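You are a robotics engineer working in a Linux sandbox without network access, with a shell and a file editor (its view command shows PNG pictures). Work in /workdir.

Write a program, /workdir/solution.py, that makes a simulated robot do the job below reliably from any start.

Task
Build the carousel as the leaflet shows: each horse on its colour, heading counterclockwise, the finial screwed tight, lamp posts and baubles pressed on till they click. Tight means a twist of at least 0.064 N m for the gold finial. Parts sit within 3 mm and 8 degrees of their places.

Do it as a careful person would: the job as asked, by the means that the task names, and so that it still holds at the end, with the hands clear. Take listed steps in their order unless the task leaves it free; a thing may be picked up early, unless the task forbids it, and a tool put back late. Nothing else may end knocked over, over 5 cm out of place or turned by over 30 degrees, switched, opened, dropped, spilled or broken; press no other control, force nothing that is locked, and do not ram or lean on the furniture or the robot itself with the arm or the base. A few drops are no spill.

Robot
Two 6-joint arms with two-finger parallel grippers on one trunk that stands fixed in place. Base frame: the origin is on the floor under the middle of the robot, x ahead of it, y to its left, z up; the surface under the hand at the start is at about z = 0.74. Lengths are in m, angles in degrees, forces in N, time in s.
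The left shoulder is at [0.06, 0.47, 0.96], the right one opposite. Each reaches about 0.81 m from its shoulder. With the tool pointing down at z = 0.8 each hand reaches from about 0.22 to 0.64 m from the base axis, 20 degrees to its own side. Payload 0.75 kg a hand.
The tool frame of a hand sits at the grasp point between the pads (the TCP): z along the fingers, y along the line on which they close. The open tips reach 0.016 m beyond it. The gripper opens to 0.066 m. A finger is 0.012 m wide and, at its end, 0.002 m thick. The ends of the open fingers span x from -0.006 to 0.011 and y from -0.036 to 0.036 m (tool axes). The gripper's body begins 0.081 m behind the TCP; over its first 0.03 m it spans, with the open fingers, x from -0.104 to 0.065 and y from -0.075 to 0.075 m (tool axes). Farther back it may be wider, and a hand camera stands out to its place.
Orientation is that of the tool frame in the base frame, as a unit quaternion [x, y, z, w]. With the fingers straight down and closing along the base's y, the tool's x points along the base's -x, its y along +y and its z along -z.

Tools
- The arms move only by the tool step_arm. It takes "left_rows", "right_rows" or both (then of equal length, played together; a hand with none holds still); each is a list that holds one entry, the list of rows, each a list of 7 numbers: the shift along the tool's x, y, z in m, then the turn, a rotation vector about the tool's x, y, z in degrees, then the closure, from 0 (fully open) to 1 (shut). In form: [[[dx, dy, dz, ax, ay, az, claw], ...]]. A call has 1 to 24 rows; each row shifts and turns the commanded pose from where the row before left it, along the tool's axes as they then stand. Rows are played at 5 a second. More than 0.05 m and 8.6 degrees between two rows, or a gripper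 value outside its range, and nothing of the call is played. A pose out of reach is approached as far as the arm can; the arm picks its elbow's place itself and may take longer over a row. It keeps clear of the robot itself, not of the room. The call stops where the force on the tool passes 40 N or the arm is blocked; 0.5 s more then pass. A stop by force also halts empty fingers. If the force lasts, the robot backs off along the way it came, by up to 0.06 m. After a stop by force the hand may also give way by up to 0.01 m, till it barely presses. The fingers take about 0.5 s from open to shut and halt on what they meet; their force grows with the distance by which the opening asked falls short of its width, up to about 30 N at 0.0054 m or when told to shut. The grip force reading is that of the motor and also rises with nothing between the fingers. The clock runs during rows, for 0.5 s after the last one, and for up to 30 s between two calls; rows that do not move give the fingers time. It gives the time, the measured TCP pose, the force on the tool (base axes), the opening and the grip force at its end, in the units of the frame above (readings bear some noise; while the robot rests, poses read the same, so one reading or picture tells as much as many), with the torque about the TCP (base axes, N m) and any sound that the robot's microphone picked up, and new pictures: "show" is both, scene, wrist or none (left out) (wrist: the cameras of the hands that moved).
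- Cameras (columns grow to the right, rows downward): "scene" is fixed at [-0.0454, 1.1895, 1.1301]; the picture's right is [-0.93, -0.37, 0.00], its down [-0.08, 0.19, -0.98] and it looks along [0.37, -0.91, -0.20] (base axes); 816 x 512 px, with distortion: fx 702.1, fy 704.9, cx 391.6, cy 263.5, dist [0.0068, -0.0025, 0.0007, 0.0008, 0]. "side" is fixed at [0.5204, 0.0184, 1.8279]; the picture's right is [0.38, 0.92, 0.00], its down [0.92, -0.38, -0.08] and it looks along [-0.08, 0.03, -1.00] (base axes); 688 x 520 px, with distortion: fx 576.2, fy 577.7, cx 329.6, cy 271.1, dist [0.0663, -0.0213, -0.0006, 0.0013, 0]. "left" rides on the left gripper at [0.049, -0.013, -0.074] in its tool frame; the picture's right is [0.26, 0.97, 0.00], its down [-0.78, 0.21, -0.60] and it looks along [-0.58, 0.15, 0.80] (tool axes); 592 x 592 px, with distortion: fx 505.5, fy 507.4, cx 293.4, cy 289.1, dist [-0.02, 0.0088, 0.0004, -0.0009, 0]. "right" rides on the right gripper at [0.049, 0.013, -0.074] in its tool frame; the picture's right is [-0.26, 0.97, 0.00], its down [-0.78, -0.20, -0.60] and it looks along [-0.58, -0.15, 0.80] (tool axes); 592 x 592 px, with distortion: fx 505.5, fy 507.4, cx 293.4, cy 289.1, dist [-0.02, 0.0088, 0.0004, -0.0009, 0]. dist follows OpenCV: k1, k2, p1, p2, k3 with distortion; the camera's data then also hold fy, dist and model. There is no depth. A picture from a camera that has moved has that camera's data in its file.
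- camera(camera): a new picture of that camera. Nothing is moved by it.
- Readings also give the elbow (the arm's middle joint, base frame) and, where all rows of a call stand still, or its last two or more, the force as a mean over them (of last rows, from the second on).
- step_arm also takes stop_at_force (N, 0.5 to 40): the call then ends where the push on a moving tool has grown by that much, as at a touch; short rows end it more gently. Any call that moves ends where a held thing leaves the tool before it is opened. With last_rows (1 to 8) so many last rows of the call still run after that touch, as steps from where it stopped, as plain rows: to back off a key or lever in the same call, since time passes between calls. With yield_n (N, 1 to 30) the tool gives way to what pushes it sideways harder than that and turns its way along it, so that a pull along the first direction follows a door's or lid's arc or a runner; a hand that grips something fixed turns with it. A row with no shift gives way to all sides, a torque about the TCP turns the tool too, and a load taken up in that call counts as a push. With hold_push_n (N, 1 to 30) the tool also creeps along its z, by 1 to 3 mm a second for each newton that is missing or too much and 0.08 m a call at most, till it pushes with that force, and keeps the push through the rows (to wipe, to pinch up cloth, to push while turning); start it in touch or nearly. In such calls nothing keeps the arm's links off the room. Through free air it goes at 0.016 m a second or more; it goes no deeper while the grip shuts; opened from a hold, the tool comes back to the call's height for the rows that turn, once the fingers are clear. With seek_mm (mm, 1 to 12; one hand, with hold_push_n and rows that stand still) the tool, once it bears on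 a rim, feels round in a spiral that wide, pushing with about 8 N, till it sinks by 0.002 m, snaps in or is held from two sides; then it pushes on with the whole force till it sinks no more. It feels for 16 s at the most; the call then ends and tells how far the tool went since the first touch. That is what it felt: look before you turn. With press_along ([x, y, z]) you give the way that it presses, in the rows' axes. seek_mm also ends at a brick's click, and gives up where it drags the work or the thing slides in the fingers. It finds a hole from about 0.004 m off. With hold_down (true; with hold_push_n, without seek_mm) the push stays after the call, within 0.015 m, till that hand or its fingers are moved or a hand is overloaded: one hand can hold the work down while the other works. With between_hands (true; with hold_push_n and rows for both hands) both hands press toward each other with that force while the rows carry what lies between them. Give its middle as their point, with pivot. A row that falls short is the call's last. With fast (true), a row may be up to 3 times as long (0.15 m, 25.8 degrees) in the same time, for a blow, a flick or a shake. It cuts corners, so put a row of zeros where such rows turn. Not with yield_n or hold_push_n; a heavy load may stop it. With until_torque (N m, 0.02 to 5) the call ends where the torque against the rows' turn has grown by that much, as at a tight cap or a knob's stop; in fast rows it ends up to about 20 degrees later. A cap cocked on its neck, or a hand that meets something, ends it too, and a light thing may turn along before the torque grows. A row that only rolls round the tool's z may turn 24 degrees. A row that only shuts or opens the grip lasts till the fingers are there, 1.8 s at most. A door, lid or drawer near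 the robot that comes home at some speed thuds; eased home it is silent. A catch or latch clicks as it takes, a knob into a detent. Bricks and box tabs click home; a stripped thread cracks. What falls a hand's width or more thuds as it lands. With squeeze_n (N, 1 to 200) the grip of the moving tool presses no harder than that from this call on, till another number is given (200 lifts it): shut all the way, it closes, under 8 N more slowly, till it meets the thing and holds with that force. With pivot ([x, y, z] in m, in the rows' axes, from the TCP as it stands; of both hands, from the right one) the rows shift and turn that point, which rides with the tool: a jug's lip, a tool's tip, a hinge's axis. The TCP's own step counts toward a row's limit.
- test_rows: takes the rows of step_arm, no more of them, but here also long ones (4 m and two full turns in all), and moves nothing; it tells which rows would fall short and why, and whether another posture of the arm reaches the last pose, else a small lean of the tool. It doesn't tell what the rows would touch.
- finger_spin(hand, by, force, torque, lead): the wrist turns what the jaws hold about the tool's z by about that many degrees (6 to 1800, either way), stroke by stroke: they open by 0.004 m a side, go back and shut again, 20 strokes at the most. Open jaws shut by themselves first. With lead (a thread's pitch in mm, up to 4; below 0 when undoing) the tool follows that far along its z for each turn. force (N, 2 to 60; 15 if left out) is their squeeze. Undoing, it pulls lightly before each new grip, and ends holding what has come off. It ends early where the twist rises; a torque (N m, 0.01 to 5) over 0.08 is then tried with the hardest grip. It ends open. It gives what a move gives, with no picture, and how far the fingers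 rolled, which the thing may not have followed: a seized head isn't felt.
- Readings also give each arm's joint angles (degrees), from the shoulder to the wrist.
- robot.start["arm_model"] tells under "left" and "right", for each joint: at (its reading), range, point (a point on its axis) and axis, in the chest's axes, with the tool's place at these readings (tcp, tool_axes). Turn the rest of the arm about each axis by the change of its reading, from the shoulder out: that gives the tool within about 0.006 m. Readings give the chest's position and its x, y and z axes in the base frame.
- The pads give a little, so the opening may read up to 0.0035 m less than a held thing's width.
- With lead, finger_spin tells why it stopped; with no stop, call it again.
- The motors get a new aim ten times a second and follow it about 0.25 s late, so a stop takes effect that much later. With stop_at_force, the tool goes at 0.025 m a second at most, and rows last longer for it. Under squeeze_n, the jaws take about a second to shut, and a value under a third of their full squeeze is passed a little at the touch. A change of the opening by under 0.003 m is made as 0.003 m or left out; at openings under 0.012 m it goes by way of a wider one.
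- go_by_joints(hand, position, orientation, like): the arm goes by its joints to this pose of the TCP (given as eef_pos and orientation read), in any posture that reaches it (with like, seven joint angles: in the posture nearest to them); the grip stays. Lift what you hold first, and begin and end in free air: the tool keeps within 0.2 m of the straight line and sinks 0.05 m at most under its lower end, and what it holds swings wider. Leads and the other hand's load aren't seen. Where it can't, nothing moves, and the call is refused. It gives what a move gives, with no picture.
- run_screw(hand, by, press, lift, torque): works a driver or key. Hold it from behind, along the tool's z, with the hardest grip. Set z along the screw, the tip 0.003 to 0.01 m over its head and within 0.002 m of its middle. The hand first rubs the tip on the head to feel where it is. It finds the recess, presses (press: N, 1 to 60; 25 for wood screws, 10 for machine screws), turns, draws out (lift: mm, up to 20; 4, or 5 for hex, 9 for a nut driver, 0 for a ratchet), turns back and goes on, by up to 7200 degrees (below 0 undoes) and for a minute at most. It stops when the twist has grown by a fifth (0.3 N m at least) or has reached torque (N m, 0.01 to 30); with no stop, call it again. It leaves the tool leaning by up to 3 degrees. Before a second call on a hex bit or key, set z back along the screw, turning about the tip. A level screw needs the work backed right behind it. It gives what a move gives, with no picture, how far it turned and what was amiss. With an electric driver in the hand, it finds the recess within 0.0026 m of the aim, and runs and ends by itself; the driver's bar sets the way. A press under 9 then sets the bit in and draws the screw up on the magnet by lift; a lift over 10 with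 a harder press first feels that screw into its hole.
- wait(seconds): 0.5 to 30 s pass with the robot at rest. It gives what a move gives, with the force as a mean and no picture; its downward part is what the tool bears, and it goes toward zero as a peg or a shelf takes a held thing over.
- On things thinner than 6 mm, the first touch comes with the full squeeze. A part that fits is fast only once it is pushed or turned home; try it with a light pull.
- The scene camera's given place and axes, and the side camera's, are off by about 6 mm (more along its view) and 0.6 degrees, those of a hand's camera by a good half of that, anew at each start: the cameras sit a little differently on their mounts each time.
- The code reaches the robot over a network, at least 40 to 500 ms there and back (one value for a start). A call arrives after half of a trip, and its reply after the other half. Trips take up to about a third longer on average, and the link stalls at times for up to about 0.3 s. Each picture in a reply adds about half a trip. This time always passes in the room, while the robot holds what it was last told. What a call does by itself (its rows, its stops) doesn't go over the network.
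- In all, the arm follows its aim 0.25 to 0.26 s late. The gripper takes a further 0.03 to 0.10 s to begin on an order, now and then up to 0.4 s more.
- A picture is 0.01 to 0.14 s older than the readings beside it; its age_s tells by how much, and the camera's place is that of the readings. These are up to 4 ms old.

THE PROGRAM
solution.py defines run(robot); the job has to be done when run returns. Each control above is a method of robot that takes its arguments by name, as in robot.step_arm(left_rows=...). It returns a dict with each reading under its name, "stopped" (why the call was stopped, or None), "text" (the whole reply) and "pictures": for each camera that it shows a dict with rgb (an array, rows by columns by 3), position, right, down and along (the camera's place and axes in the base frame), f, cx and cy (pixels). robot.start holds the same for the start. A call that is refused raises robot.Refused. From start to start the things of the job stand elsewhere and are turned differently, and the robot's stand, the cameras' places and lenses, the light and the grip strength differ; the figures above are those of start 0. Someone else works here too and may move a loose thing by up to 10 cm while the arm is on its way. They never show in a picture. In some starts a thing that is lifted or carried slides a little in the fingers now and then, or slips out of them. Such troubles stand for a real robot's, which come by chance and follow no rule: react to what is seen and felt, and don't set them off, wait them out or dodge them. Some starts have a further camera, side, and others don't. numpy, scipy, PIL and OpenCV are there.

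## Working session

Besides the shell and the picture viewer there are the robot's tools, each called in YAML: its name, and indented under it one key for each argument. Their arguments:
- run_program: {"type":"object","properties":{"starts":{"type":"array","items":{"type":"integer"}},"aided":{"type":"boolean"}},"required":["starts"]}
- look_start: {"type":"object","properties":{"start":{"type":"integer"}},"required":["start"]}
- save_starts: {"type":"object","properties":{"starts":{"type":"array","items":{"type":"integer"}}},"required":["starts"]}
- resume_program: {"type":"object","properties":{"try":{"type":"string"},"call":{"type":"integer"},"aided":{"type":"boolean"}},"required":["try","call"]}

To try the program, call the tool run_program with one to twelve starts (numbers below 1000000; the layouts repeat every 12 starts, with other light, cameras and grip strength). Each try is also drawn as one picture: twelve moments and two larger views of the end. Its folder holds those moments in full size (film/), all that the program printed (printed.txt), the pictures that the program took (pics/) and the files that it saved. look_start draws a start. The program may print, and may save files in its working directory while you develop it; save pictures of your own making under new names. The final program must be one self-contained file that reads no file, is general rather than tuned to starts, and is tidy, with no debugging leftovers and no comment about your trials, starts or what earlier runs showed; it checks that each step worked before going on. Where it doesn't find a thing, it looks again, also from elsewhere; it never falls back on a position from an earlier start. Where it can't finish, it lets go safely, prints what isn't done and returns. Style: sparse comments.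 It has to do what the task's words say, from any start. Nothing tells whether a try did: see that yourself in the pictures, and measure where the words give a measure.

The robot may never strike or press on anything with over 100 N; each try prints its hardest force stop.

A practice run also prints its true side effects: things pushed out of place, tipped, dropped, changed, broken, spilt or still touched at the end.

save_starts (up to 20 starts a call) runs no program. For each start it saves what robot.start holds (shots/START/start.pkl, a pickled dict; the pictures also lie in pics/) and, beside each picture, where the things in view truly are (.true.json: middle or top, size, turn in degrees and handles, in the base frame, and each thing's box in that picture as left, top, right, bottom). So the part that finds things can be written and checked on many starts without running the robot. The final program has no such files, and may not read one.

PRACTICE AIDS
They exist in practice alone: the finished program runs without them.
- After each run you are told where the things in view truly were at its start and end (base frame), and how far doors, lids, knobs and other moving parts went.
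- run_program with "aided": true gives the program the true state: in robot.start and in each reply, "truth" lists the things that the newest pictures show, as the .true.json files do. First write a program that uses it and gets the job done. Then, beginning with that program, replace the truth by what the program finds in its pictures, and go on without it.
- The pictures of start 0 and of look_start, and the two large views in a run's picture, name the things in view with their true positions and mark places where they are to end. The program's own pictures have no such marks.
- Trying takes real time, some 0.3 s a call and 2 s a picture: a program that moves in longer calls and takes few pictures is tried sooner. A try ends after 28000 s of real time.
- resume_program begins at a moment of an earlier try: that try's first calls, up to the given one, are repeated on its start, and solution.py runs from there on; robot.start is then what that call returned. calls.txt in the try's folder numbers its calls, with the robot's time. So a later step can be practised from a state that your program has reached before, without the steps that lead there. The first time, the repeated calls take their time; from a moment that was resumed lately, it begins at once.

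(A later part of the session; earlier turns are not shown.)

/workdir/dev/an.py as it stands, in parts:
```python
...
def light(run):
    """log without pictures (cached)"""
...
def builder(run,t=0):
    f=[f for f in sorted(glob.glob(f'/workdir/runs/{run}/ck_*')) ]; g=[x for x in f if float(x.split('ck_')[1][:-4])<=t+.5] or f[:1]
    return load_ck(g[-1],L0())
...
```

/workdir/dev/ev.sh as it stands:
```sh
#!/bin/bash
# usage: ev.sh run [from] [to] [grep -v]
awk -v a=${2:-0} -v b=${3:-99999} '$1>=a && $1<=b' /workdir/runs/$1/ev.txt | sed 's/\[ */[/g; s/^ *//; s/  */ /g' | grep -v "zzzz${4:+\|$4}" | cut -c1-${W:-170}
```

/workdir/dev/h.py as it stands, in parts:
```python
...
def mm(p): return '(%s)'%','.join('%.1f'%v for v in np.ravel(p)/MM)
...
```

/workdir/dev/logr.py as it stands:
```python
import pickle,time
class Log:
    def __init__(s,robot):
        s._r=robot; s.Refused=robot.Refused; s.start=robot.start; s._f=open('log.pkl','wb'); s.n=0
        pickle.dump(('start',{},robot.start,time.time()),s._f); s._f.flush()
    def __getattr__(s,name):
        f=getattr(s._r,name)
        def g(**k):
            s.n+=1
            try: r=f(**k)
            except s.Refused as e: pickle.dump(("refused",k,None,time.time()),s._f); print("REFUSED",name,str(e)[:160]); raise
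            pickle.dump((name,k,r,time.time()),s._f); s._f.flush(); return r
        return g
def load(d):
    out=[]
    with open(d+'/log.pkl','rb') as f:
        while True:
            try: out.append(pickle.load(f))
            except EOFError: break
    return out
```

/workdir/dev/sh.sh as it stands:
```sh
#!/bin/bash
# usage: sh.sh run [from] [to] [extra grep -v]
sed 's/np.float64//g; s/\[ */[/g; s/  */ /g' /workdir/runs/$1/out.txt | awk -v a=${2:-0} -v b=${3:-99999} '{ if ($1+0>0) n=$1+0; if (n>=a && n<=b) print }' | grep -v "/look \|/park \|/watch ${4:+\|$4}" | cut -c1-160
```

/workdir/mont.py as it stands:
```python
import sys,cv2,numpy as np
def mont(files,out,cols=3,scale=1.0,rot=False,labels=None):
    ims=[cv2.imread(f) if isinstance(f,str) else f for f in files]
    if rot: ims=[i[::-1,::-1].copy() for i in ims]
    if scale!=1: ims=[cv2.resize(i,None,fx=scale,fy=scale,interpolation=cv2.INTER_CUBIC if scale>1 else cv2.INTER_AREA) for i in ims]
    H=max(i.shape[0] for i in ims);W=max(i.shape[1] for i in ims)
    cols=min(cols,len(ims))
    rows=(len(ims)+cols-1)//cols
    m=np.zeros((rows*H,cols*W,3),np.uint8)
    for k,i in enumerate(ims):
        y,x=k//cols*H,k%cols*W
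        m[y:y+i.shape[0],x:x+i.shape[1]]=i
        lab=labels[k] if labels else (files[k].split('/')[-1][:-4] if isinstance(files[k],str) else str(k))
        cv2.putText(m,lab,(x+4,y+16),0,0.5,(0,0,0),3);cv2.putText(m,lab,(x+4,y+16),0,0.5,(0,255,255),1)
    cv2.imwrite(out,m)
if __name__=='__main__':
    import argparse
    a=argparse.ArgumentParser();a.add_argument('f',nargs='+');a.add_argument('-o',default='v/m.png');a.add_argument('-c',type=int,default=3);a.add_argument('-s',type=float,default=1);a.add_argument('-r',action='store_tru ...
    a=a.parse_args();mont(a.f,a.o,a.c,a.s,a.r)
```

View /workdir/v/m.png

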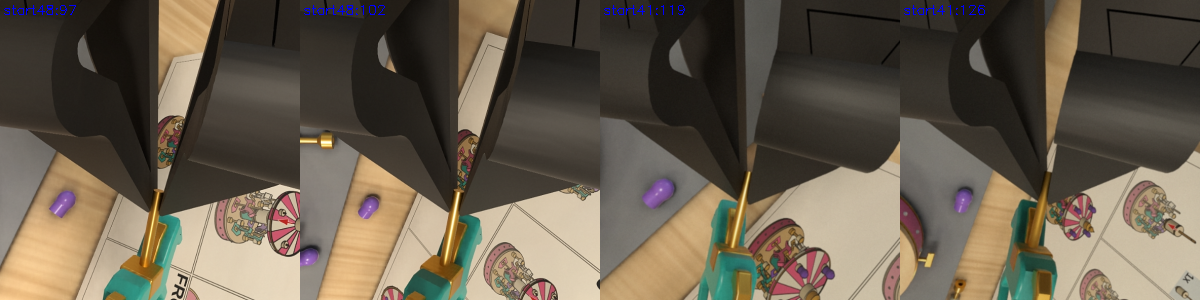

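```bash
cd /workdir/dev; cat t75.py; cat t76.py; bash sh.sh 028_start48 80 112; cat /workdir/src/62_parts.py | sed -n 1,110p
```

```text
from an import *
run,name=sys.argv[1:3]
L=light(run); b=builder(run); last=None
for n,l in enumerate(L):
    r=l[2]
    if r and r.get('truth') and r.get('pictures'):
        for t in r['truth']:
            if name in t['name']:
                c=np.array(t['centre'])-b.O
                if last is None or norm(c-last)>.002: print(n,'t%.0f'%r['time_s'],mm(c),t['tilt'],t['yaw'],'(prev seen at call %s)'%(ln if last is not None else ''))
                last=c; ln=n
print(sorted({t['name'] for l in L if l[2] for t in l[2].get('truth') or []}))
"""t76 run side from to name : model clearance between the arm and a part along the calls"""
from an import *
run,side,a0,a1,name=sys.argv[1:6]; a0,a1=int(a0),int(a1)
L=light(run); b=builder(run,L[a0][2]['time_s']); a=b.arms[side=='r']
P=[p for p in b.parts if name in p.kind.name]
tree=cKDTree(np.concatenate([apply(p.pose,p.shape.points) for p in P]))
for n in range(a0,a1+1):
    a.note(L[n-1][2]); q0=a.q; a.note(L[n][2]); q1=a.q; best=[]
    for s in np.linspace(0,1,21):
        a.q=q0+(q1-q0)*s
        for nm,(sh,po) in zip('ffBS',limbs(a)):
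            d,i=tree.query(apply(po,sh.points)); k=d.argmin(); best.append((d[k],s,nm,np.round(sh.points[k]/MM).astype(int),np.round(tree.data[i[k]]/MM).astype(int)))
    d=min(best,key=lambda t:t[0]); a.q=q1
    print(n,L[n][0],'%.0fmm s%.2f %s %s>%s'%(d[0]/MM,*d[1:]),desc(a.tool()),np.round(q1/DEG).astype(int))
 80 t184 look/n3 l op66.0 g0 F[-12. 9. 2.] tool [-108.3 -38.4 80.6]
 refine g/sight teal horse q0.59 [-138.2 -53.1 -50.1] tilt [0.4 0.7] change [-0.9 -2.1 0.1] [-0.6 0.8 -1. ] [0]
 refine g/sight teal horse q0.59 [-138.1 -53.1 -50.1] tilt [0.5 0.7] change [1. -0.9 -0.1] [-0.7 0.8 -9.8] [0]
 refine g/sight teal horse q0.42 [-137.5 -52.6 -49.9] tilt [0.4 0.5] change [2.6 -0.3 0.1] [-0.5 0. 3.4] [0]
# sight -> (-138.1,-52.6,-6.1) [true-(0.8,1.2,0.1) tilt0 yaw-172 vs tilt0 yaw-172]
 81 t186 g2/n3 l op15.1 g0 F[-3. 3. 2.] tool [-134.5 -51.3 56.9]
 82 t189 land/n3 l op15.1 g0 F[-14. 10. 2.] tool [-134.6 -51.1 48.5]
 83 t191 land/n3 l op15.1 g0 F[-15. 10. 2.] tool [-132.9 -50.1 40.8]
 84 t193 grasp/n3 l op2.9 g26 F[-12. 8. 1.] tool [-132.8 -50.2 41.1]
 85 t195 lift/n3 l op2.9 g26 F[5. -5. -4.] part [-136.5 -53.3 -11.4] tilt [0.3 0.7]
 86 t197 cross/n3 l op2.9 g26 F[-12. 7. -6.] part [-71. 33.3 215.4] tilt [20.9 -16.8]
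 87 t200 cross/n3 l op2.6 g26 F[-13. 12. 3.] part [137.6 -6.9 -17.4] tilt [0.6 -0.4]
 88 t202 land/n3 l op2.9 g26 F[-12. 12. 2.] part [140.3 -8.1 -40.9] tilt [-0. -0.1]
 89 t205 land/n3 l op2.9 g26 F[-12. 12. 3.] part [139.5 -9.9 -45. ] tilt [-0. 0.2]
 90 t208 g2/n3 l op2.9 g26 F[12. -11. -4.] part [149.1 23.1 -44.9] tilt [-0.4 0.6]
 91 t210 g2/n3 l op2.9 g26 F[-14. 12. 3.] part [139. -9.2 -45. ] tilt [0.1 0.3]
 92 t211 lift/n3 l op2.9 g26 F[0. 1. -6.] part [138.7 -10.1 -11.2] tilt [0.3 0.2]
# find bauble
 93 t212 g2/n3 l op2.9 g26 F[1. -0. -4.] part [138.4 -10. -3.4] tilt [0.5 0.2]
REFUSED go_by_joints it found no way there; nothing moved
 95 t214 cross/n3 l op2.9 g26 F[17. -11. -1.] part [150.6 -23.5 21.3] tilt [1. 35.]
 96 t216 cross/n3 l op2.9 g26 F[19. -9. -1.] part [187.4 -21.3 83.9] tilt [-16.6 51.2]
 97 t217 look/n3 l op2.9 g26 F[14. -8. -2.] part [186.8 -21.7 83.4] tilt [-16.7 51.2]
 98 t219 cross/n3 l op2.9 g26 F[6. -6. -2.] part [139.7 -75.6 98.3] tilt [-29.7 42. ]
 99 t220 look/n3 l op2.9 g26 F[7. -6. -3.] part [139.6 -74.9 98.2] tilt [-29.7 41.9]
100 t222 cross/n3 l op2.9 g26 F[-1. -0. -4.] part [140.9 -118.4 161.8] tilt [-10.6 54.7]
101 t226 cross/n3 l op2.9 g26 F[-11. 1. 2.] part [166.5 84.2 130.4] tilt [-7.4 54.8]
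102 t227 look/n3 l op2.9 g26 F[-9. 2. 1.] part [166.1 83.9 130.2] tilt [-7.2 54.8]
 refine g/sight bauble q0.85 [147. 28.8 -43.4] tilt [13.4 55.2] change [-2.2 -5.9 0.2] [-0.4 1.7 -12.1] [0, 0, 0]
 refine g/sight bauble q0.86 [146.9 28.8 -43.4] tilt [13.8 55.2] change [1. 0.2 -0.2] [-0.9 -0.3 3.7] [0, 0, 0]
 refine g/sight bauble q0.46 [149.2 40.8 -51.1] tilt [-0.3 -0.2] change [-0.1 1.8 -1.1] [0.2 -0.3 -0. ] [0, 0, 0]
 refine g/sight bauble q0.42 [136.1 41.7 -43.1] tilt [56.8 2.5] change [-2.2 2.7 -0.1] [-0.3 -0. 2.5] [0, 0, 0]
 refine g/sight bauble q0.85 [146.8 28.8 -43.4] tilt [14.6 54.9] change [5.3 -2.5 -0.3] [-1.8 -3.4 29.7] [0, 0, 0]
 refine g/sight bauble q0.85 [147. 28.7 -43.3] tilt [13.6 55.3] change [-2.3 0.6 -0.2] [-0.2 1.7 -13.6] [0, 0, 0]
 refine g/sight bauble q0.52 [156.7 29.8 -43.4] tilt [-26.2 50.4] change [-0.2 -1.4 -0.3] [-1. 2. -17.3] [0, 0, 0]
 refine g/sight bauble q0.27 [160.4 36.5 -42.7] tilt [-56.9 -1.3] change [0.2 -2.5 0.3] [0.2 0. 1.3] [0, 0, 0]
 refine g/sight bauble q0.59 [153.7 47. -43.6] tilt [-27.1 -49.9] change [-3.3 0.3 -0.6] [0.9 1.9 16.2] [0, 0, 0]
 refine g/sight bauble q0.57 [152.4 47.6 -43.3] tilt [-15.8 -54.6] change [3.2 -2.3 -0.3] [-0.5 -2. -15.8] [0, 0, 0]
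 refine g/sight bauble q0.31 [142. 43.9 -43.8] tilt [42.4 -38. ] change [0.5 -2.9 -0.8] [-0.1 0.5 3.1] [0, 0, 0]
# sight -> (149.6,39.7,-42.0) [true-(0.4,-0.4,0.0) tilt86 yaw-29 vs tilt82 yaw-30]
# seek -> missing 
# set_aside left
# put_down (-198.0,-20.0,-50.0) tilt0 ()
103 t231 cross/n3 l op2.9 g26 F[-2. 3. -4.] part [-140.2 -11.6 87. ] tilt [21. 17.8]
104 t233 cross/n3 l op2.9 g26 F[0. -2. 2.] part [-201.8 -22.1 -14.9] tilt [0.1 0.2]
105 t235 land/n3 l op2.9 g26 F[-4. 10. 1.] part [-199.4 -20.3 -44. ] tilt [0.2 0. ]
106 t238 land/n3 l op2.6 g25 F[-4. 9. 7.] part [-196. -22.3 -45.4] tilt [-0.8 0.4]
107 t239 slacken/n3 l op2.6 g26 F[0. 1. -1.] part [-195.9 -22. -45.3] tilt [-0.8 0.2]
108 t240 let_go/n3 l op14.6 g0 F[2. -10. -3.] tool [-200.2 -25.6 44.1]
109 t242 lift/n3 l op14.6 g0 F[0. 1. -5.] tool [-199.8 -26.3 80.3]
# move_aside bauble(149.6,39.7,-42.0)
# grasp bauble (149.6,39.7,-42.0) l az -40 lean 35 roll 5 camover op37
110 t246 open_wide/n3 l op66.0 g0 F[-0. 2. -3.] tool [-200.1 -26.1 81.7]
111 t248 cross/n3 l op66.0 g0 F[2. -0. -4.] tool [-102.3 -72.5 242.3]
112 t250 cross/n3 l op66.0 g0 F[2. -0. 2.] tool [127.2 67.2 21.3]

# ---------------------------------------------------------------- finding the parts

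class Kind:
    """A sort of part. `period` is the turn about its axis after which it is the same (0: round), `rests` are the
    tilts at which it stands or lies, `mouth` is how deep it goes into or onto its place, `grip` is the height and
    width of the piece that the fingers take, and `pinches` are height, width, least and greatest skew of the odd
    grips that do for moving it."""

    def __init__(self, name, shape, colour, period, rests, mouth, grip, pinches=()):
        self.name, self.shape, self.colour = name, shape, colour
        self.period, self.rests, self.mouth = period * DEG, np.array(rests) * DEG, mouth * MM
        self.grip_height, self.width = np.array(grip) * MM
        self.pinches = np.reshape(pinches, (-1, 4)) * (MM, MM, DEG, DEG)


POST = Kind("lamp post", post_shape(), GOLD, 0, (0, 90, 90, 90, 70, 110), 5.3, (34, 13.4),
            [(4, 13.6, 0, 25), (32, 13.4, 0, 25), (38, 13.4, 0, 25), (23, 46, 78, 90)])
BAUBLE = Kind("bauble", bauble_shape(), PURPLE, 0, (0, 83, 83, 83, 50, 130), 4.8, (12.5, 16),
              [(14.3, 16.3, 0, 30), (14.3, 16.3, 30, 90)])
FINIAL = Kind("finial", finial_shape(), GOLD, 0, (0, 86, 86, 108), 2, (8, 24), [(6, 24, 0, 25), (22, 15.6, 0, 30)])
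LOWER = Kind("lower column", column_shape(TEAL), TEAL, 90, (0, 90, 90, 180), 10, (43, 34), [(30, 34, 0, 15), (17, 34, 0, 15)])
UPPER = Kind("upper column", column_shape(WHITE), WHITE, 90, (0, 90), 10, (43, 34), [(30, 34, 0, 15)])
CANOPY = Kind("canopy", canopy_shape(), PINK, 90, (0, 0, 8), 54, (38, 30))
HORSES = [Kind(f"{name} horse", horse_shape(colour), colour, 360, (0, 90, 0, 90, 70), 10, (81, 4))
          for name, colour in zip(("purple", "white", "pink", "teal"), PATCHES)]
COLUMNS = LOWER, UPPER
SEARCH_ORDER = [CANOPY, HORSES[0], HORSES[2], HORSES[3], LOWER, UPPER, HORSES[1], BAUBLE, FINIAL, POST]
SEARCH_AREA = np.dstack([FLOOR_PLAN, ground(FLOOR_PLAN)])[1::3, 1::3]


def facing(period, pose, goal):
    """The goal, turned about its axis by whole periods (0: by any angle) to be nearest to this attitude."""
    angle = np.arctan2(*(inv(goal) @ pose)[1::-1, 0])
    return goal @ turn(Z, period * round(angle / period) if period else angle)


def socketed(poses):
    return (norm(poses[..., None, :2, 3] - TRAY_SOCKETS, axis=-1).min(-1) < 8 * MM) & (poses[..., 2, 2] > 0.99)


def dropped(shape, poses):
    """The poses lowered or raised till the shape touches the ground or the floor of a socket."""
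    points = apply(poses, shape.tips)
    return shift(z=(ground(points) - points[..., 2]).max(1) - SOCKET_DEPTH * socketed(poses)) @ poses


def likeness(shape, poses, views, count=90):
    """For each pose, how well the pictures show the shape's colours there and not beside it; 1 at best."""
    owner = shape.owner[:count]
    points, colours = apply(poses, shape.points[:count]), shape.colours[owner]
    normals = shape.normals[owner] @ np.swapaxes(poses[:, :3, :3], 1, 2)
    agreed, seen = np.zeros((2, 2, len(poses)))
    for view in views:
        facing = (unit(view.pose[:3, 3] - points) * normals).sum(-1)
        pixels = view.project(np.array([points, points + 3 * MM * normals]))
        weight = np.clip([3 * facing, 1.6 - 4 * np.abs(facing)], 0, 1) * view.shows(pixels) * (colours < OTHER)
        agreed, seen = agreed + (view.share(pixels, colours) * weight).sum(2), seen + weight.sum(2)
    inside, beside = agreed / (seen + 0.02 * len(owner) * (1 + len(views)))
    return inside - 0.6 * beside


def best_views(point, views, count):
    """The nearest views that show this point."""
    showing = [v for v in views if v.shows(v.project(point + 0.008 * np.eye(4, 3, -1))).any()]
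    return sorted(showing, key=lambda v: norm(v.pose[:3, 3] - point))[:count]


def poll(points, views, colours):
    """The share of the views that show one of these colours at each point."""
    votes, voters = 0, 0.4
    for view in views:
        pixels = view.project(points)
        shown = view.shows(pixels) & (unit(view.pose[:3, 3] - points)[..., 2] > 0.35)
        votes, voters = votes + sum(view.share(pixels, colour) for colour in colours) * shown, voters + shown
    return np.float32(votes / voters)


def disc_mask(radius):
    return cv2.getStructuringElement(cv2.MORPH_ELLIPSE, (2 * radius + 1,) * 2)


def colour_spots(colour, views, area, count):
    """Places above these cells of the search area where the views agree on a colour; white counts only near gold."""
    points = SEARCH_AREA[area] + np.array([7, 17, 30, 46])[:, None, None] * (0, 0, MM)
    votes = np.zeros((len(points), *area.shape), np.float32)
    votes[:, area] = np.maximum(poll(points, views, [colour]) - 0.5 * poll(points, views, [WOOD, GREY]), 0)
    if colour == WHITE:
        gold = np.zeros_like(votes[0])
        gold[area] = poll(points, views, [GOLD]).max(0)
        votes *= np.minimum(cv2.dilate(gold, disc_mask(6)) / 0.4, 1)
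    votes = np.array([cv2.GaussianBlur(layer, (0, 0), 0.6) for layer in votes])
    top = votes.max(0)
    peaks = (top >= cv2.dilate(top, disc_mask(3))) & (top > 0.12) & area
    return points[votes.argmax(0)[peaks], np.flatnonzero(peaks[area])][np.argsort(-top[peaks])[:count]]


def guess_poses(kind, spot, views, count=400):
    """Resting poses of a part about this spot that look most like the pictures, and the best likeness."""
    shape = kind.shape
    spins, tilts = RANDOM.uniform(0, 2 * np.pi, (2, count)), RANDOM.choice(kind.rests, count)
    if kind in HORSES:
        spins[1] = RANDOM.choice((0, 180), count) * DEG + (tilts > 80 * DEG) * 90 * DEG
    poses = turn(Z, spins[0]) @ turn(Y, tilts) @ turn(Z, spins[1])
    anchors = RANDOM.choice(shape.points[shape.colours[shape.owner] == kind.colour], (count, 2)).mean(1)
    poses[:, :3, 3] = spot - apply(poses, anchors[:, None])[:, 0]
    poses = dropped(shape, poses)
    scores = likeness(shape, poses, views, 50)
    return poses[np.argsort(-scores)[:32]], scores.max()
```

```bash
cd /workdir/dev; python3 t75.py 028_start48 teal 2>&1 | head -12 | cut -c1-150; python3 t75.py 028_start41 teal 2>&1 | head -12| cut -c1-150;  bash sh.sh 028_start41 100 140 "refine"
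```

```text
0 t0 (-142.0,-52.0,-6.0) 0 -172.0 (prev seen at call )
97 t217 (179.0,15.0,93.0) 69 36.0 (prev seen at call 80)
99 t220 (123.0,-43.0,114.0) 63 44.0 (prev seen at call 97)
102 t227 (165.0,121.0,116.0) 104 -7.0 (prev seen at call 99)
114 t252 (-133.0,-30.0,-40.0) 85 132.0 (prev seen at call 102)
['gold finial', 'lamp post', 'lower column', 'pink horse', 'purple bauble', 'purple horse', 'striped canopy', 'teal horse', 'upper column', 'white hor
0 t0 (-168.0,0.0,-6.0) 0 0.0 (prev seen at call )
100 t188 (148.0,60.0,66.0) 93 -120.0 (prev seen at call 80)
104 t192 (4.0,-45.0,98.0) 50 26.0 (prev seen at call 100)
106 t196 (115.0,125.0,132.0) 118 -73.0 (prev seen at call 104)
119 t222 (150.0,93.0,72.0) 94 -114.0 (prev seen at call 106)
121 t224 (96.0,18.0,59.0) 72 50.0 (prev seen at call 119)
126 t231 (114.0,158.0,132.0) 118 -73.0 (prev seen at call 121)
139 t257 (-141.0,36.0,-40.0) 84 103.0 (prev seen at call 126)
['gold finial', 'lamp post', 'lower column', 'pink horse', 'purple bauble', 'purple horse', 'striped canopy', 'teal horse', 'upper column', 'white hor
100 t188 look/n3 l op2.5 g33 F[6. -4. -4.] part [171.2 25.3 74.1] tilt [-31.8 47.5]
REFUSED go_by_joints it found no way there; nothing moved
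102 t190 cross/n3 l op2.5 g33 F[4. -3. -4.] part [69.1 -50.3 74.2] tilt [2.6 55.4]
103 t191 cross/n3 l op2.5 g33 F[-2. 1. -4.] part [-19.5 -72.3 73.4] tilt [26.3 35.2]
104 t192 look/n3 l op2.5 g33 F[-2. 1. -5.] part [-19.2 -72.2 74.2] tilt [26.3 35.2]
105 t195 cross/n3 l op2.5 g33 F[12. -4. -4.] part [113.3 90.8 157.4] tilt [0.3 50.3]
106 t196 look/n3 l op2.5 g33 F[13. -4. -4.] part [113.6 90.9 157.5] tilt [0.2 50.3]
# sight -> (104.4,45.5,-30.3) [true-(-0.4,-0.2,0.3) tilt90 yaw-180 vs tilt83 yaw89]
# seek -> missing 
107 t205 cross/n3 l op2.5 g34 F[-8. 7. 2.] part [110.6 13.6 94.9] tilt [-4.1 4.2]
108 t206 cross/n3 l op2.5 g33 F[0. -1. 2.] part [105.8 23.3 22.7] tilt [-0.4 0.2]
109 t207 g2/n3 l op2.5 g33 F[1. -1. 3.] part [105.3 24.8 0.6] tilt [-0.2 -0. ]
110 t209 land/n3 l op2.5 g33 F[-7. 7. 4.] part [104.8 24.5 -29.5] tilt [-0. -0.3]
111 t211 land/n3 l op2.5 g33 F[-7. 7. 4.] part [102.8 23.4 -34.5] tilt [0.2 0.2]
112 t214 g2/n3 l op2.5 g34 F[8. -6. -6.] part [102.9 61.7 -36. ] tilt [-0. 0.5]
113 t216 g2/n3 l op2.5 g33 F[-7. 7. 4.] part [103.7 23.5 -34.2] tilt [-0.1 0.4]
114 t216 lift/n3 l op2.5 g33 F[3. -4. -6.] part [104.1 23.1 -0.2] tilt [-0.1 0.5]
# find bauble
115 t217 g2/n3 l op2.5 g34 F[1. -0. -3.] part [105.5 22.5 19.8] tilt [-0.3 0.7]
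REFUSED go_by_joints it found no way there; nothing moved
117 t219 cross/n3 l op2.5 g33 F[12. -9. -2.] part [125.6 25.2 37. ] tilt [4.3 47.6]
118 t221 cross/n3 l op2.5 g33 F[15. -9. -2.] part [173.7 57.8 81.6] tilt [-31.8 47.5]
119 t222 look/n3 l op2.5 g34 F[15. -10. -2.] part [173.4 57.8 80.5] tilt [-31.8 47.5]
120 t224 cross/n3 l op2.5 g33 F[-9. 11. 2.] part [108.6 -22.2 51.1] tilt [-20.4 50.7]
121 t224 look/n3 l op2.5 g33 F[-10. 12. 2.] part [108.8 -22. 51.2] tilt [-20.4 50.7]
122 t226 cross/n3 l op2.5 g33 F[10. -11. -2.] part [115.2 -28.6 135.6] tilt [-21.4 51.9]
REFUSED go_by_joints it found no way there; nothing moved
124 t228 cross/n3 l op2.5 g32 F[-11. 6. 0.] part [54.4 34.7 66.3] tilt [1.7 57.1]
125 t230 cross/n3 l op2.5 g33 F[11. -3. -3.] part [112.7 123.7 157.4] tilt [0.1 50.3]
126 t231 look/n3 l op2.5 g34 F[10. -2. -4.] part [112.5 123.6 157.6] tilt [0.1 50.2]
# sight -> (104.8,77.4,-30.0) [true-(0.3,-0.1,0.0) tilt86 yaw-166 vs tilt83 yaw88]
# seek -> missing 
# set_aside left
# put_down (-198.0,77.5,-50.0) tilt0 ()
REFUSED go_by_joints it found no way there; nothing moved
128 t233 cross/n3 l op2.5 g33 F[7. -3. -6.] part [73.2 87. 61.4] tilt [-2. 57.2]
129 t235 cross/n3 l op2.5 g33 F[6. -5. -5.] part [8. 136.5 7. ] tilt [-7.8 44.1]
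130 t236 cross/n3 l op2.5 g33 F[2. -6. -5.] part [-198.6 76. -13. ] tilt [-0.1 0.3]
131 t239 land/n3 l op2.5 g33 F[-0. 5. 3.] part [-198.2 78.9 -45.6] tilt [-0. -0.4]
132 t241 land/n3 l op2.5 g34 F[-1. 6. 3.] part [-197.5 76.4 -42.8] tilt [0.1 0.1]
133 t243 land/n3 l op2.5 g33 F[-2. 5. 6.] part [-197.2 75.6 -48.9] tilt [-0.3 0.2]
134 t244 slacken/n3 l op2.5 g33 F[1. -1. -2.] part [-197.1 75.6 -49. ] tilt [-0.3 0.2]
135 t245 let_go/n3 l op14.5 g0 F[-0. -1. -2.] tool [-203.1 78.2 40. ]
136 t246 lift/n3 l op14.5 g0 F[-0. -4. -6.] tool [-204.4 77.5 77.8]
# open_up post(137.4,-84.1,-43.4)
# move_aside post(142.2,-178.1,-43.4)
# grasp post (142.2,-178.1,-43.4) r az 40 lean 35 roll 0 camunder op28
137 t254 cross/n3 l op14.5 g0 F[-0. -0. -4.] tool [-188.5 470.5 261.6]
138 t256 cross/n3 r op66.0 g0 F[-12. -5. 3.] tool [127.9 -177.4 11.7]
139 t257 look/n3 r op66.0 g0 F[-11. -6. 2.] tool [128.4 -177.1 11.6]
# sight -> (141.3,-178.4,-42.0) [true-(0.7,0.4,-1.0) tilt90 yaw-28 vs tilt89 yaw-27]
140 t258 g2/n3 r op28.0 g0 F[-14. -7. 3.] tool [146.1 -164. -15.3]
```

View /workdir/runs/028_start48/film.png

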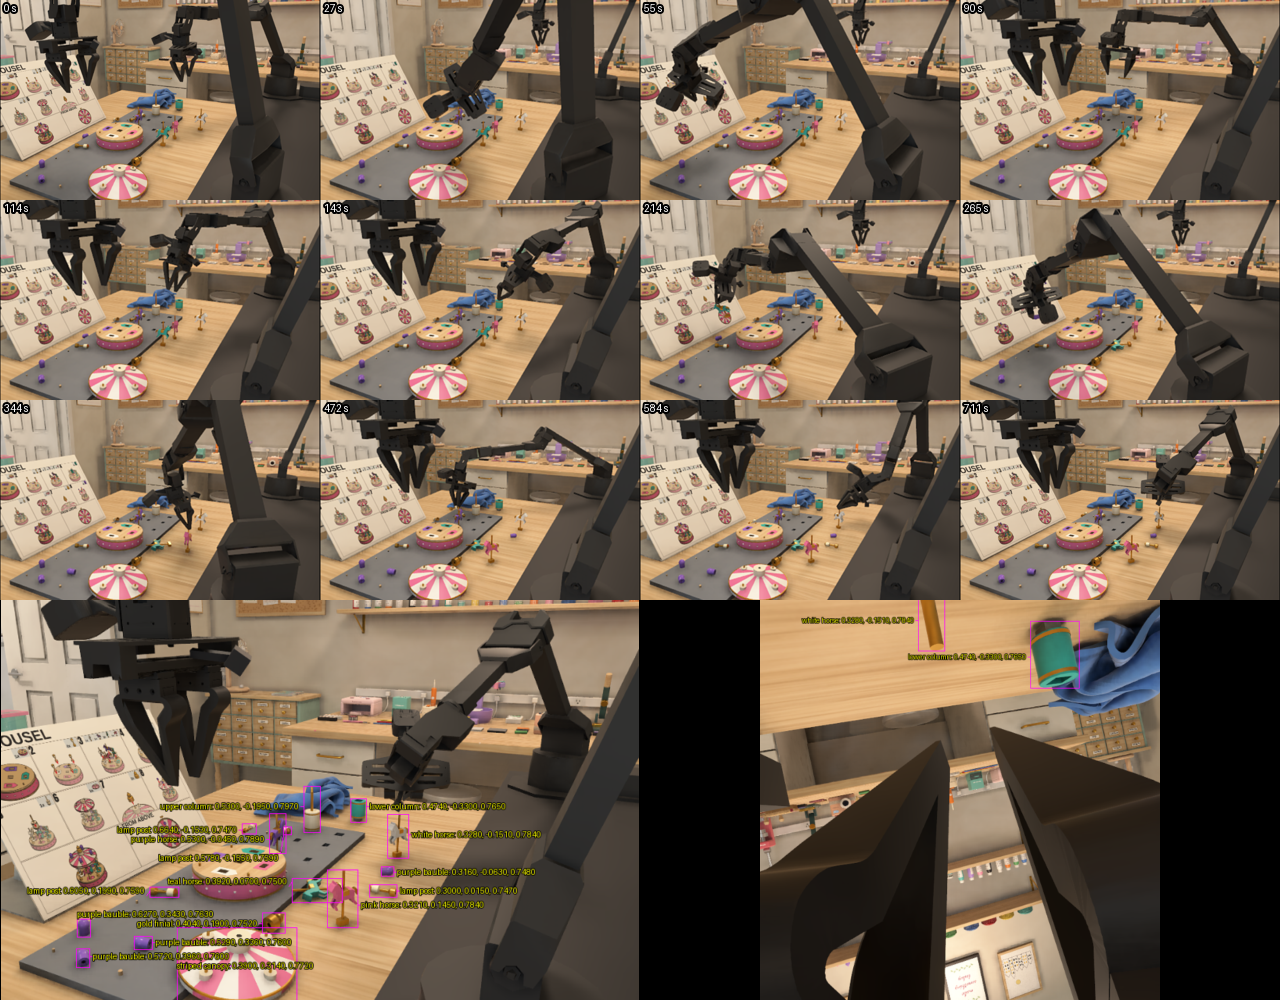

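```bash
cd /workdir; cat dev/x.py | head -60; cat dev/lib.py | head -60
```

```text
from known import *
from logr import Log
Y0={0:.1,2:.1,7:.1,1:-.1,3:-.1,10:-.1,11:-.1}
def which(robot):
    keys=json.load(open('/workdir/dev/keys.json'))
    return int(min(keys,key=lambda k:norm(np.array(keys[k])-robot.start['left_eef_pos'])))
def setup(robot,cls):
    sys.stdout=open('out.txt','w',buffering=1)
    s=which(robot); b=fill(cls(Log(robot)),s); b.O=np.array([.525,Y0.get(s,0),.79]); hook(b); return b
def callers(skip=('play','rest','glide','swing','swing_far','travel','move','<lambda>','<genexpr>','<listcomp>','note','n2','r2')):
    f=sys._getframe(1); out=[]
    while f and len(out)<2:
        if f.f_code.co_name not in skip: out.append(f.f_code.co_name)
        f=f.f_back
    return '/'.join(out[::-1])
def hook(b):
    import lib
    note,ref=Arm.note,lib.refine
    def n2(arm,reply):
        note(arm,reply); st(b,arm,callers())
    Arm.note=n2
    def r2(kind,start,views,things,*a,**k):
        pose,q=ref(kind,start,views,things,*a,**k); who=callers()
        if 'search' not in who:
            g=gap(start,pose); print('    refine',who,kind.name,'q%.2f'%q,np.round(pose[:3,3]/MM,1),'tilt',np.round(pose[:2,2]/DEG,1),'change',np.round(g[:3]/MM,1),np.round(g[3:]/DEG,1),[round(getattr(v,'met',0),2) for v in views])
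            cv2.imwrite('o%04d.jpg'%b.robot.n,np.hstack([overlay(v,[(kind.shape,pose)],size=360,pad=30) for v in views[:3]]))
        return pose,q
    lib.refine=r2
def truth(b,arm,name,near):
    T=[t for t in arm.reply.get('truth') or [] if t['name']==name]
    if not T: return None
    t=min(T,key=lambda t:norm(np.array(t['centre'])-b.O-near)); return (np.array(t['centre'])-b.O)/MM,t['tilt'],t['yaw']
def st(b,arm,tag):
    r=arm.reply; s='%3d t%.0f %s %s op%.1f g%.0f F%s'%(b.robot.n,r['time_s'],tag,arm.side[0],arm.opening/MM,r[arm.side+'_grip_force'],np.round(arm.wrench[:3],0))
    if arm.part:
        p=arm.tool()@arm.hold; s+=' part %s tilt %s'%(np.round(p[:3,3]/MM,1),np.round(p[:2,2]/DEG,1))
    else: s+=' tool %s'%np.round(arm.tool()[:3,3]/MM,1)
    if r['stopped']: s+=' STOP '+str(r['stopped'])
    extra=[k for k in r if r[k] is not None and not k.startswith(('left','right','chest')) and k not in('time_s','stopped','text','pictures','truth')]
    if extra: s+=' '+str({k:r[k] for k in extra})
    print(s)
def desc(tool): 
    z=tool[:3,2]; return 'az %d lean %d roll %d cam%s'%(np.arctan2(z[1],z[0])/DEG,np.arccos(-z[2])/DEG,np.arcsin(tool[2,1])/DEG,'over' if tool[2,0]>0 else 'under')
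def checkpoint(b,tag):
    S=dict(layout=b.layout,O=b.O,parts=[(p.pose,p.fitted) for p in b.parts],arms=[(a.aim,a.bias,a.claw,a.hold,a.part and b.parts.index(a.part),a.run) for a in b.arms],n=b.robot.n)
    pickle.dump(S,open(f'/workdir/dev/ck_{b.layout}_{tag}.pkl','wb')); print('CHECKPOINT',tag,b.robot.n)
def restore(robot,cls,s,tag):
    sys.stdout=open('out.txt','w',buffering=1)
    S=pickle.load(open(f'/workdir/dev/ck_{s}_{tag}.pkl','rb')); b=offline(s,cls); b.robot=Log(robot); b.O=S['O']; b.robot.n=S['n']
    for p,c in zip(b.parts,S['parts']): p.pose,p.fitted=c
    for a,c in zip(b.arms,S['arms']):
        a.robot=b.robot; a.note(robot.start); a.aim,a.bias,a.claw,a.hold,i,a.run=c; a.command=links(a.aim)[2]; a.part=None if i is None else b.parts[i]
    hook(b); return b
import glob,sys,pickle,json,time
sys.path.insert(0,'/workdir'); sys.path.insert(0,'/workdir/dev')
from mont import mont
from logr import load
for _f in sorted(glob.glob('/workdir/src/[0-9]*.py')): exec(compile(open(_f).read(),_f,'exec'))
np.set_printoptions(suppress=True,linewidth=200,precision=2)
COLS=[(200,160,100),(120,120,120),(255,200,0),(255,255,255),(150,0,255),(0,200,160),(255,90,150),(0,0,0),(200,200,200),(0,0,255),(60,30,0)]
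def labelimg(v): return np.uint8(COLS)[ODDS[:PALE].argmax(0)[v.shades]]
def overlay(v,items,others=(),size=400,crop=True,reach=3,rot=True,pad=12):
    P=[]
    for sh,po in items:
        p,n,c=v.outline(sh,po,others,3)
        if len(p): f,w=v.match(p,n,c,reach); P.append((v.project(p),f,w))
    if not P: return np.zeros((size,size,3),np.uint8)
    uv,f,w=(np.concatenate(a) for a in zip(*P))
    if crop: c=(uv.min(0)+uv.max(0))/2; r=(uv.max(0)-uv.min(0)).max()/2+pad
    else: c=(v.size-1)/2; r=v.size.max()/2
    s=size/2/r*(-1 if rot else 1); A=np.array([[s,0,size/2-s*c[0]],[0,s,size/2-s*c[1]]])
    im=cv2.warpAffine(v.rgb,A,(size,size),flags=cv2.INTER_CUBIC)[...,::-1].copy()
    for a,b,ww in zip(uv,f,w):
        good=ww>.3 and norm(a-b)<1.2
        cv2.circle(im,tuple(np.round((A@[*a,1])*16).astype(int)),16,(0,255,0) if good else (0,0,255),-1,cv2.LINE_AA,4)
    return im
```

```bash
cd /workdir/dev; cat > t77.py <<'EOF'
"""t77 run : history of the fitted horses' truth"""
from an import *
for run in sys.argv[1:]:
    L=light(run); b=builder(run); last={}
    for n,l in enumerate(L):
        r=l[2]
        if r and r.get('truth') and r.get('pictures'):
            for t in r['truth']:
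                c=np.array(t['centre'])-b.O
                if 'horse' in t['name'] and norm(c[:2])<.06 and c[2]<.036:
                    k=(t['tilt']>2,)
                    if t['name'] in last and last[t['name']][0]!=k or t['name'] not in last and k[0]: print(run,n,t['name'],mm(c),t['tilt'],t['yaw'],'prev',last.get(t['name']))
                    last[t['name']]=k,n
EOF
ls ../runs/027*/light.pkl ../runs/027*/log.pkl 2>/dev/null; python3 t77.py 027_start32 027_start30
```

```text
../runs/027_start24/light.pkl
../runs/027_start25/light.pkl
../runs/027_start26/light.pkl
../runs/027_start27/light.pkl
../runs/027_start28/light.pkl
../runs/027_start29/light.pkl
../runs/027_start30/light.pkl
../runs/027_start31/light.pkl
../runs/027_start32/light.pkl
../runs/027_start33/light.pkl
../runs/027_start34/light.pkl
../runs/027_start35/light.pkl
027_start32 879 teal horse (5.0,-44.0,34.0) 6 0.0 prev ((False,), 870)
027_start32 879 purple horse (47.0,9.0,34.0) 6 90.0 prev ((False,), 870)
027_start30 800 white horse (-4.0,44.0,34.0) 6 180.0 prev ((False,), 792)
```

```bash
cd /workdir/dev; W=150 bash ev.sh 027_start32 835 900; bash sh.sh 027_start32 868 880 refine; W=150 bash ev.sh 027_start30 770 810
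```

```text
839 t1456 stroke left1.5 M 0.08 0.09
845 t1467 stroke left1.2 M 0.11 0.13
851 t1479 stroke left0.9 M 0.11 0.11
857 t1490 stroke left0.6 M 0.09 0.07
863 t1501 stroke left0.3 M 0.10 0.10
869 t1512 stroke left0.2 M 0.05 0.15
873 t1518 stroke left0.0 M 0.22 0.22
873 t1518 wind -> z126.0
875 t1521 step 12 bauble ck=1520.6 cpu236 wall3217 mem348
875 t1521 grasp bauble (68.6,289.3,-31.6) l az -42 lean 6 roll 0 camover op27
879 t1529 sight -> (68.5,289.6,-29.8) [true-(-0.3,-0.8,-0.2) tilt83 yaw137 vs tilt83 yaw44]
885 t1539 feel_hold -> op14.6 [true-(0.6,-1.0,1.0) tilt83 yaw144 vs tilt83 yaw43]
894 t1552 line_up -> az -90 lean 88 roll 0 camover [true-(0.3,-0.7,0.5) tilt1 yaw90 vs tilt1 yaw-28]
898 t1561 peck -> True (0.5,0.6,-0.3)
868 t1508 wind/n3 r op34.6 g0 F[-3. -5. 2.] tool [-3.5 1.7 148.3]
869 t1512 g2/n3 r op34.6 g0 F[-14. -10. -1.] tool [0.5 -2.9 147.6]
# stroke left0.2 M 0.05 0.15
870 t1512 look/n3 r op34.6 g0 F[-14. -10. -0.] tool [0.5 -2.4 148.1]
871 t1514 wind/n3 r op22.6 g13 F[2. 2. -0.] tool [0.7 -1.5 148.3]
872 t1516 g2/n3 r op23.0 g15 F[7. 7. -1.] tool [-3. 0.4 148.3]
873 t1518 g2/n3 r op23.4 g13 F[-8. -12. -1.] tool [-4.2 2. 147.8]
# stroke left0.0 M 0.22 0.22
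# wind -> z126.0
874 t1520 screw/n3 r op35.2 g0 F[-10. -15. -2.] tool [-4.4 2. 146.7]
875 t1521 lift/n3 r op35.2 g0 F[-9. -12. -3.] tool [-5.3 1.4 176.5]
# step 12 bauble ck=1520.6 cpu236 wall3217 mem348
# grasp bauble (68.6,289.3,-31.6) l az -42 lean 6 roll 0 camover op27
876 t1524 park/n3 r op35.2 g0 F[6. 1. 2.] tool [-189.1 -471.9 261.2]
877 t1526 open_wide/n3 l op65.9 g0 F[7. 0. 3.] tool [-189.5 469.4 262.9]
878 t1528 grasp/n3 l op65.9 g0 F[-12. 4. 1.] tool [63. 293.9 27. ]
879 t1529 look/n3 l op65.9 g0 F[-11. 4. 2.] tool [63.2 293.9 27. ]
# sight -> (68.5,289.6,-29.8) [true-(-0.3,-0.8,-0.2) tilt83 yaw137 vs tilt83 yaw44]
880 t1531 g2/n3 l op27.0 g0 F[1. -1. 2.] tool [66.8 292.2 -6.1]
773 t1429 stroke left0.4 M 0.08 0.10
779 t1440 stroke left0.3 M 0.05 0.15
785 t1452 stroke left0.2 M 0.10 0.15
791 t1463 stroke left0.0 M 0.10 0.16
795 t1471 STOPPED g2/n3 stopped in row 6 (left hand): the held thing left the tool; the commanded pose is now the measured one
795 t1471 TROUBLE the left arm was stopped @ step screw wind glide play take_stock
797 t1474 recover 
798 t1475 find 
798 t1475 step 11 finial ck=1474.7 cpu215 wall3111 mem301
803 t1482 inspect -> (-0.2,0.3,-6.1) [-0.4 0.1 0. ] [true-(-0.3,-0.1,0.1) tilt0 yaw-4 vs tilt0 yaw-171]
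809 t1495 wind right n13 az 89 lean 39 roll 0 camunder
```

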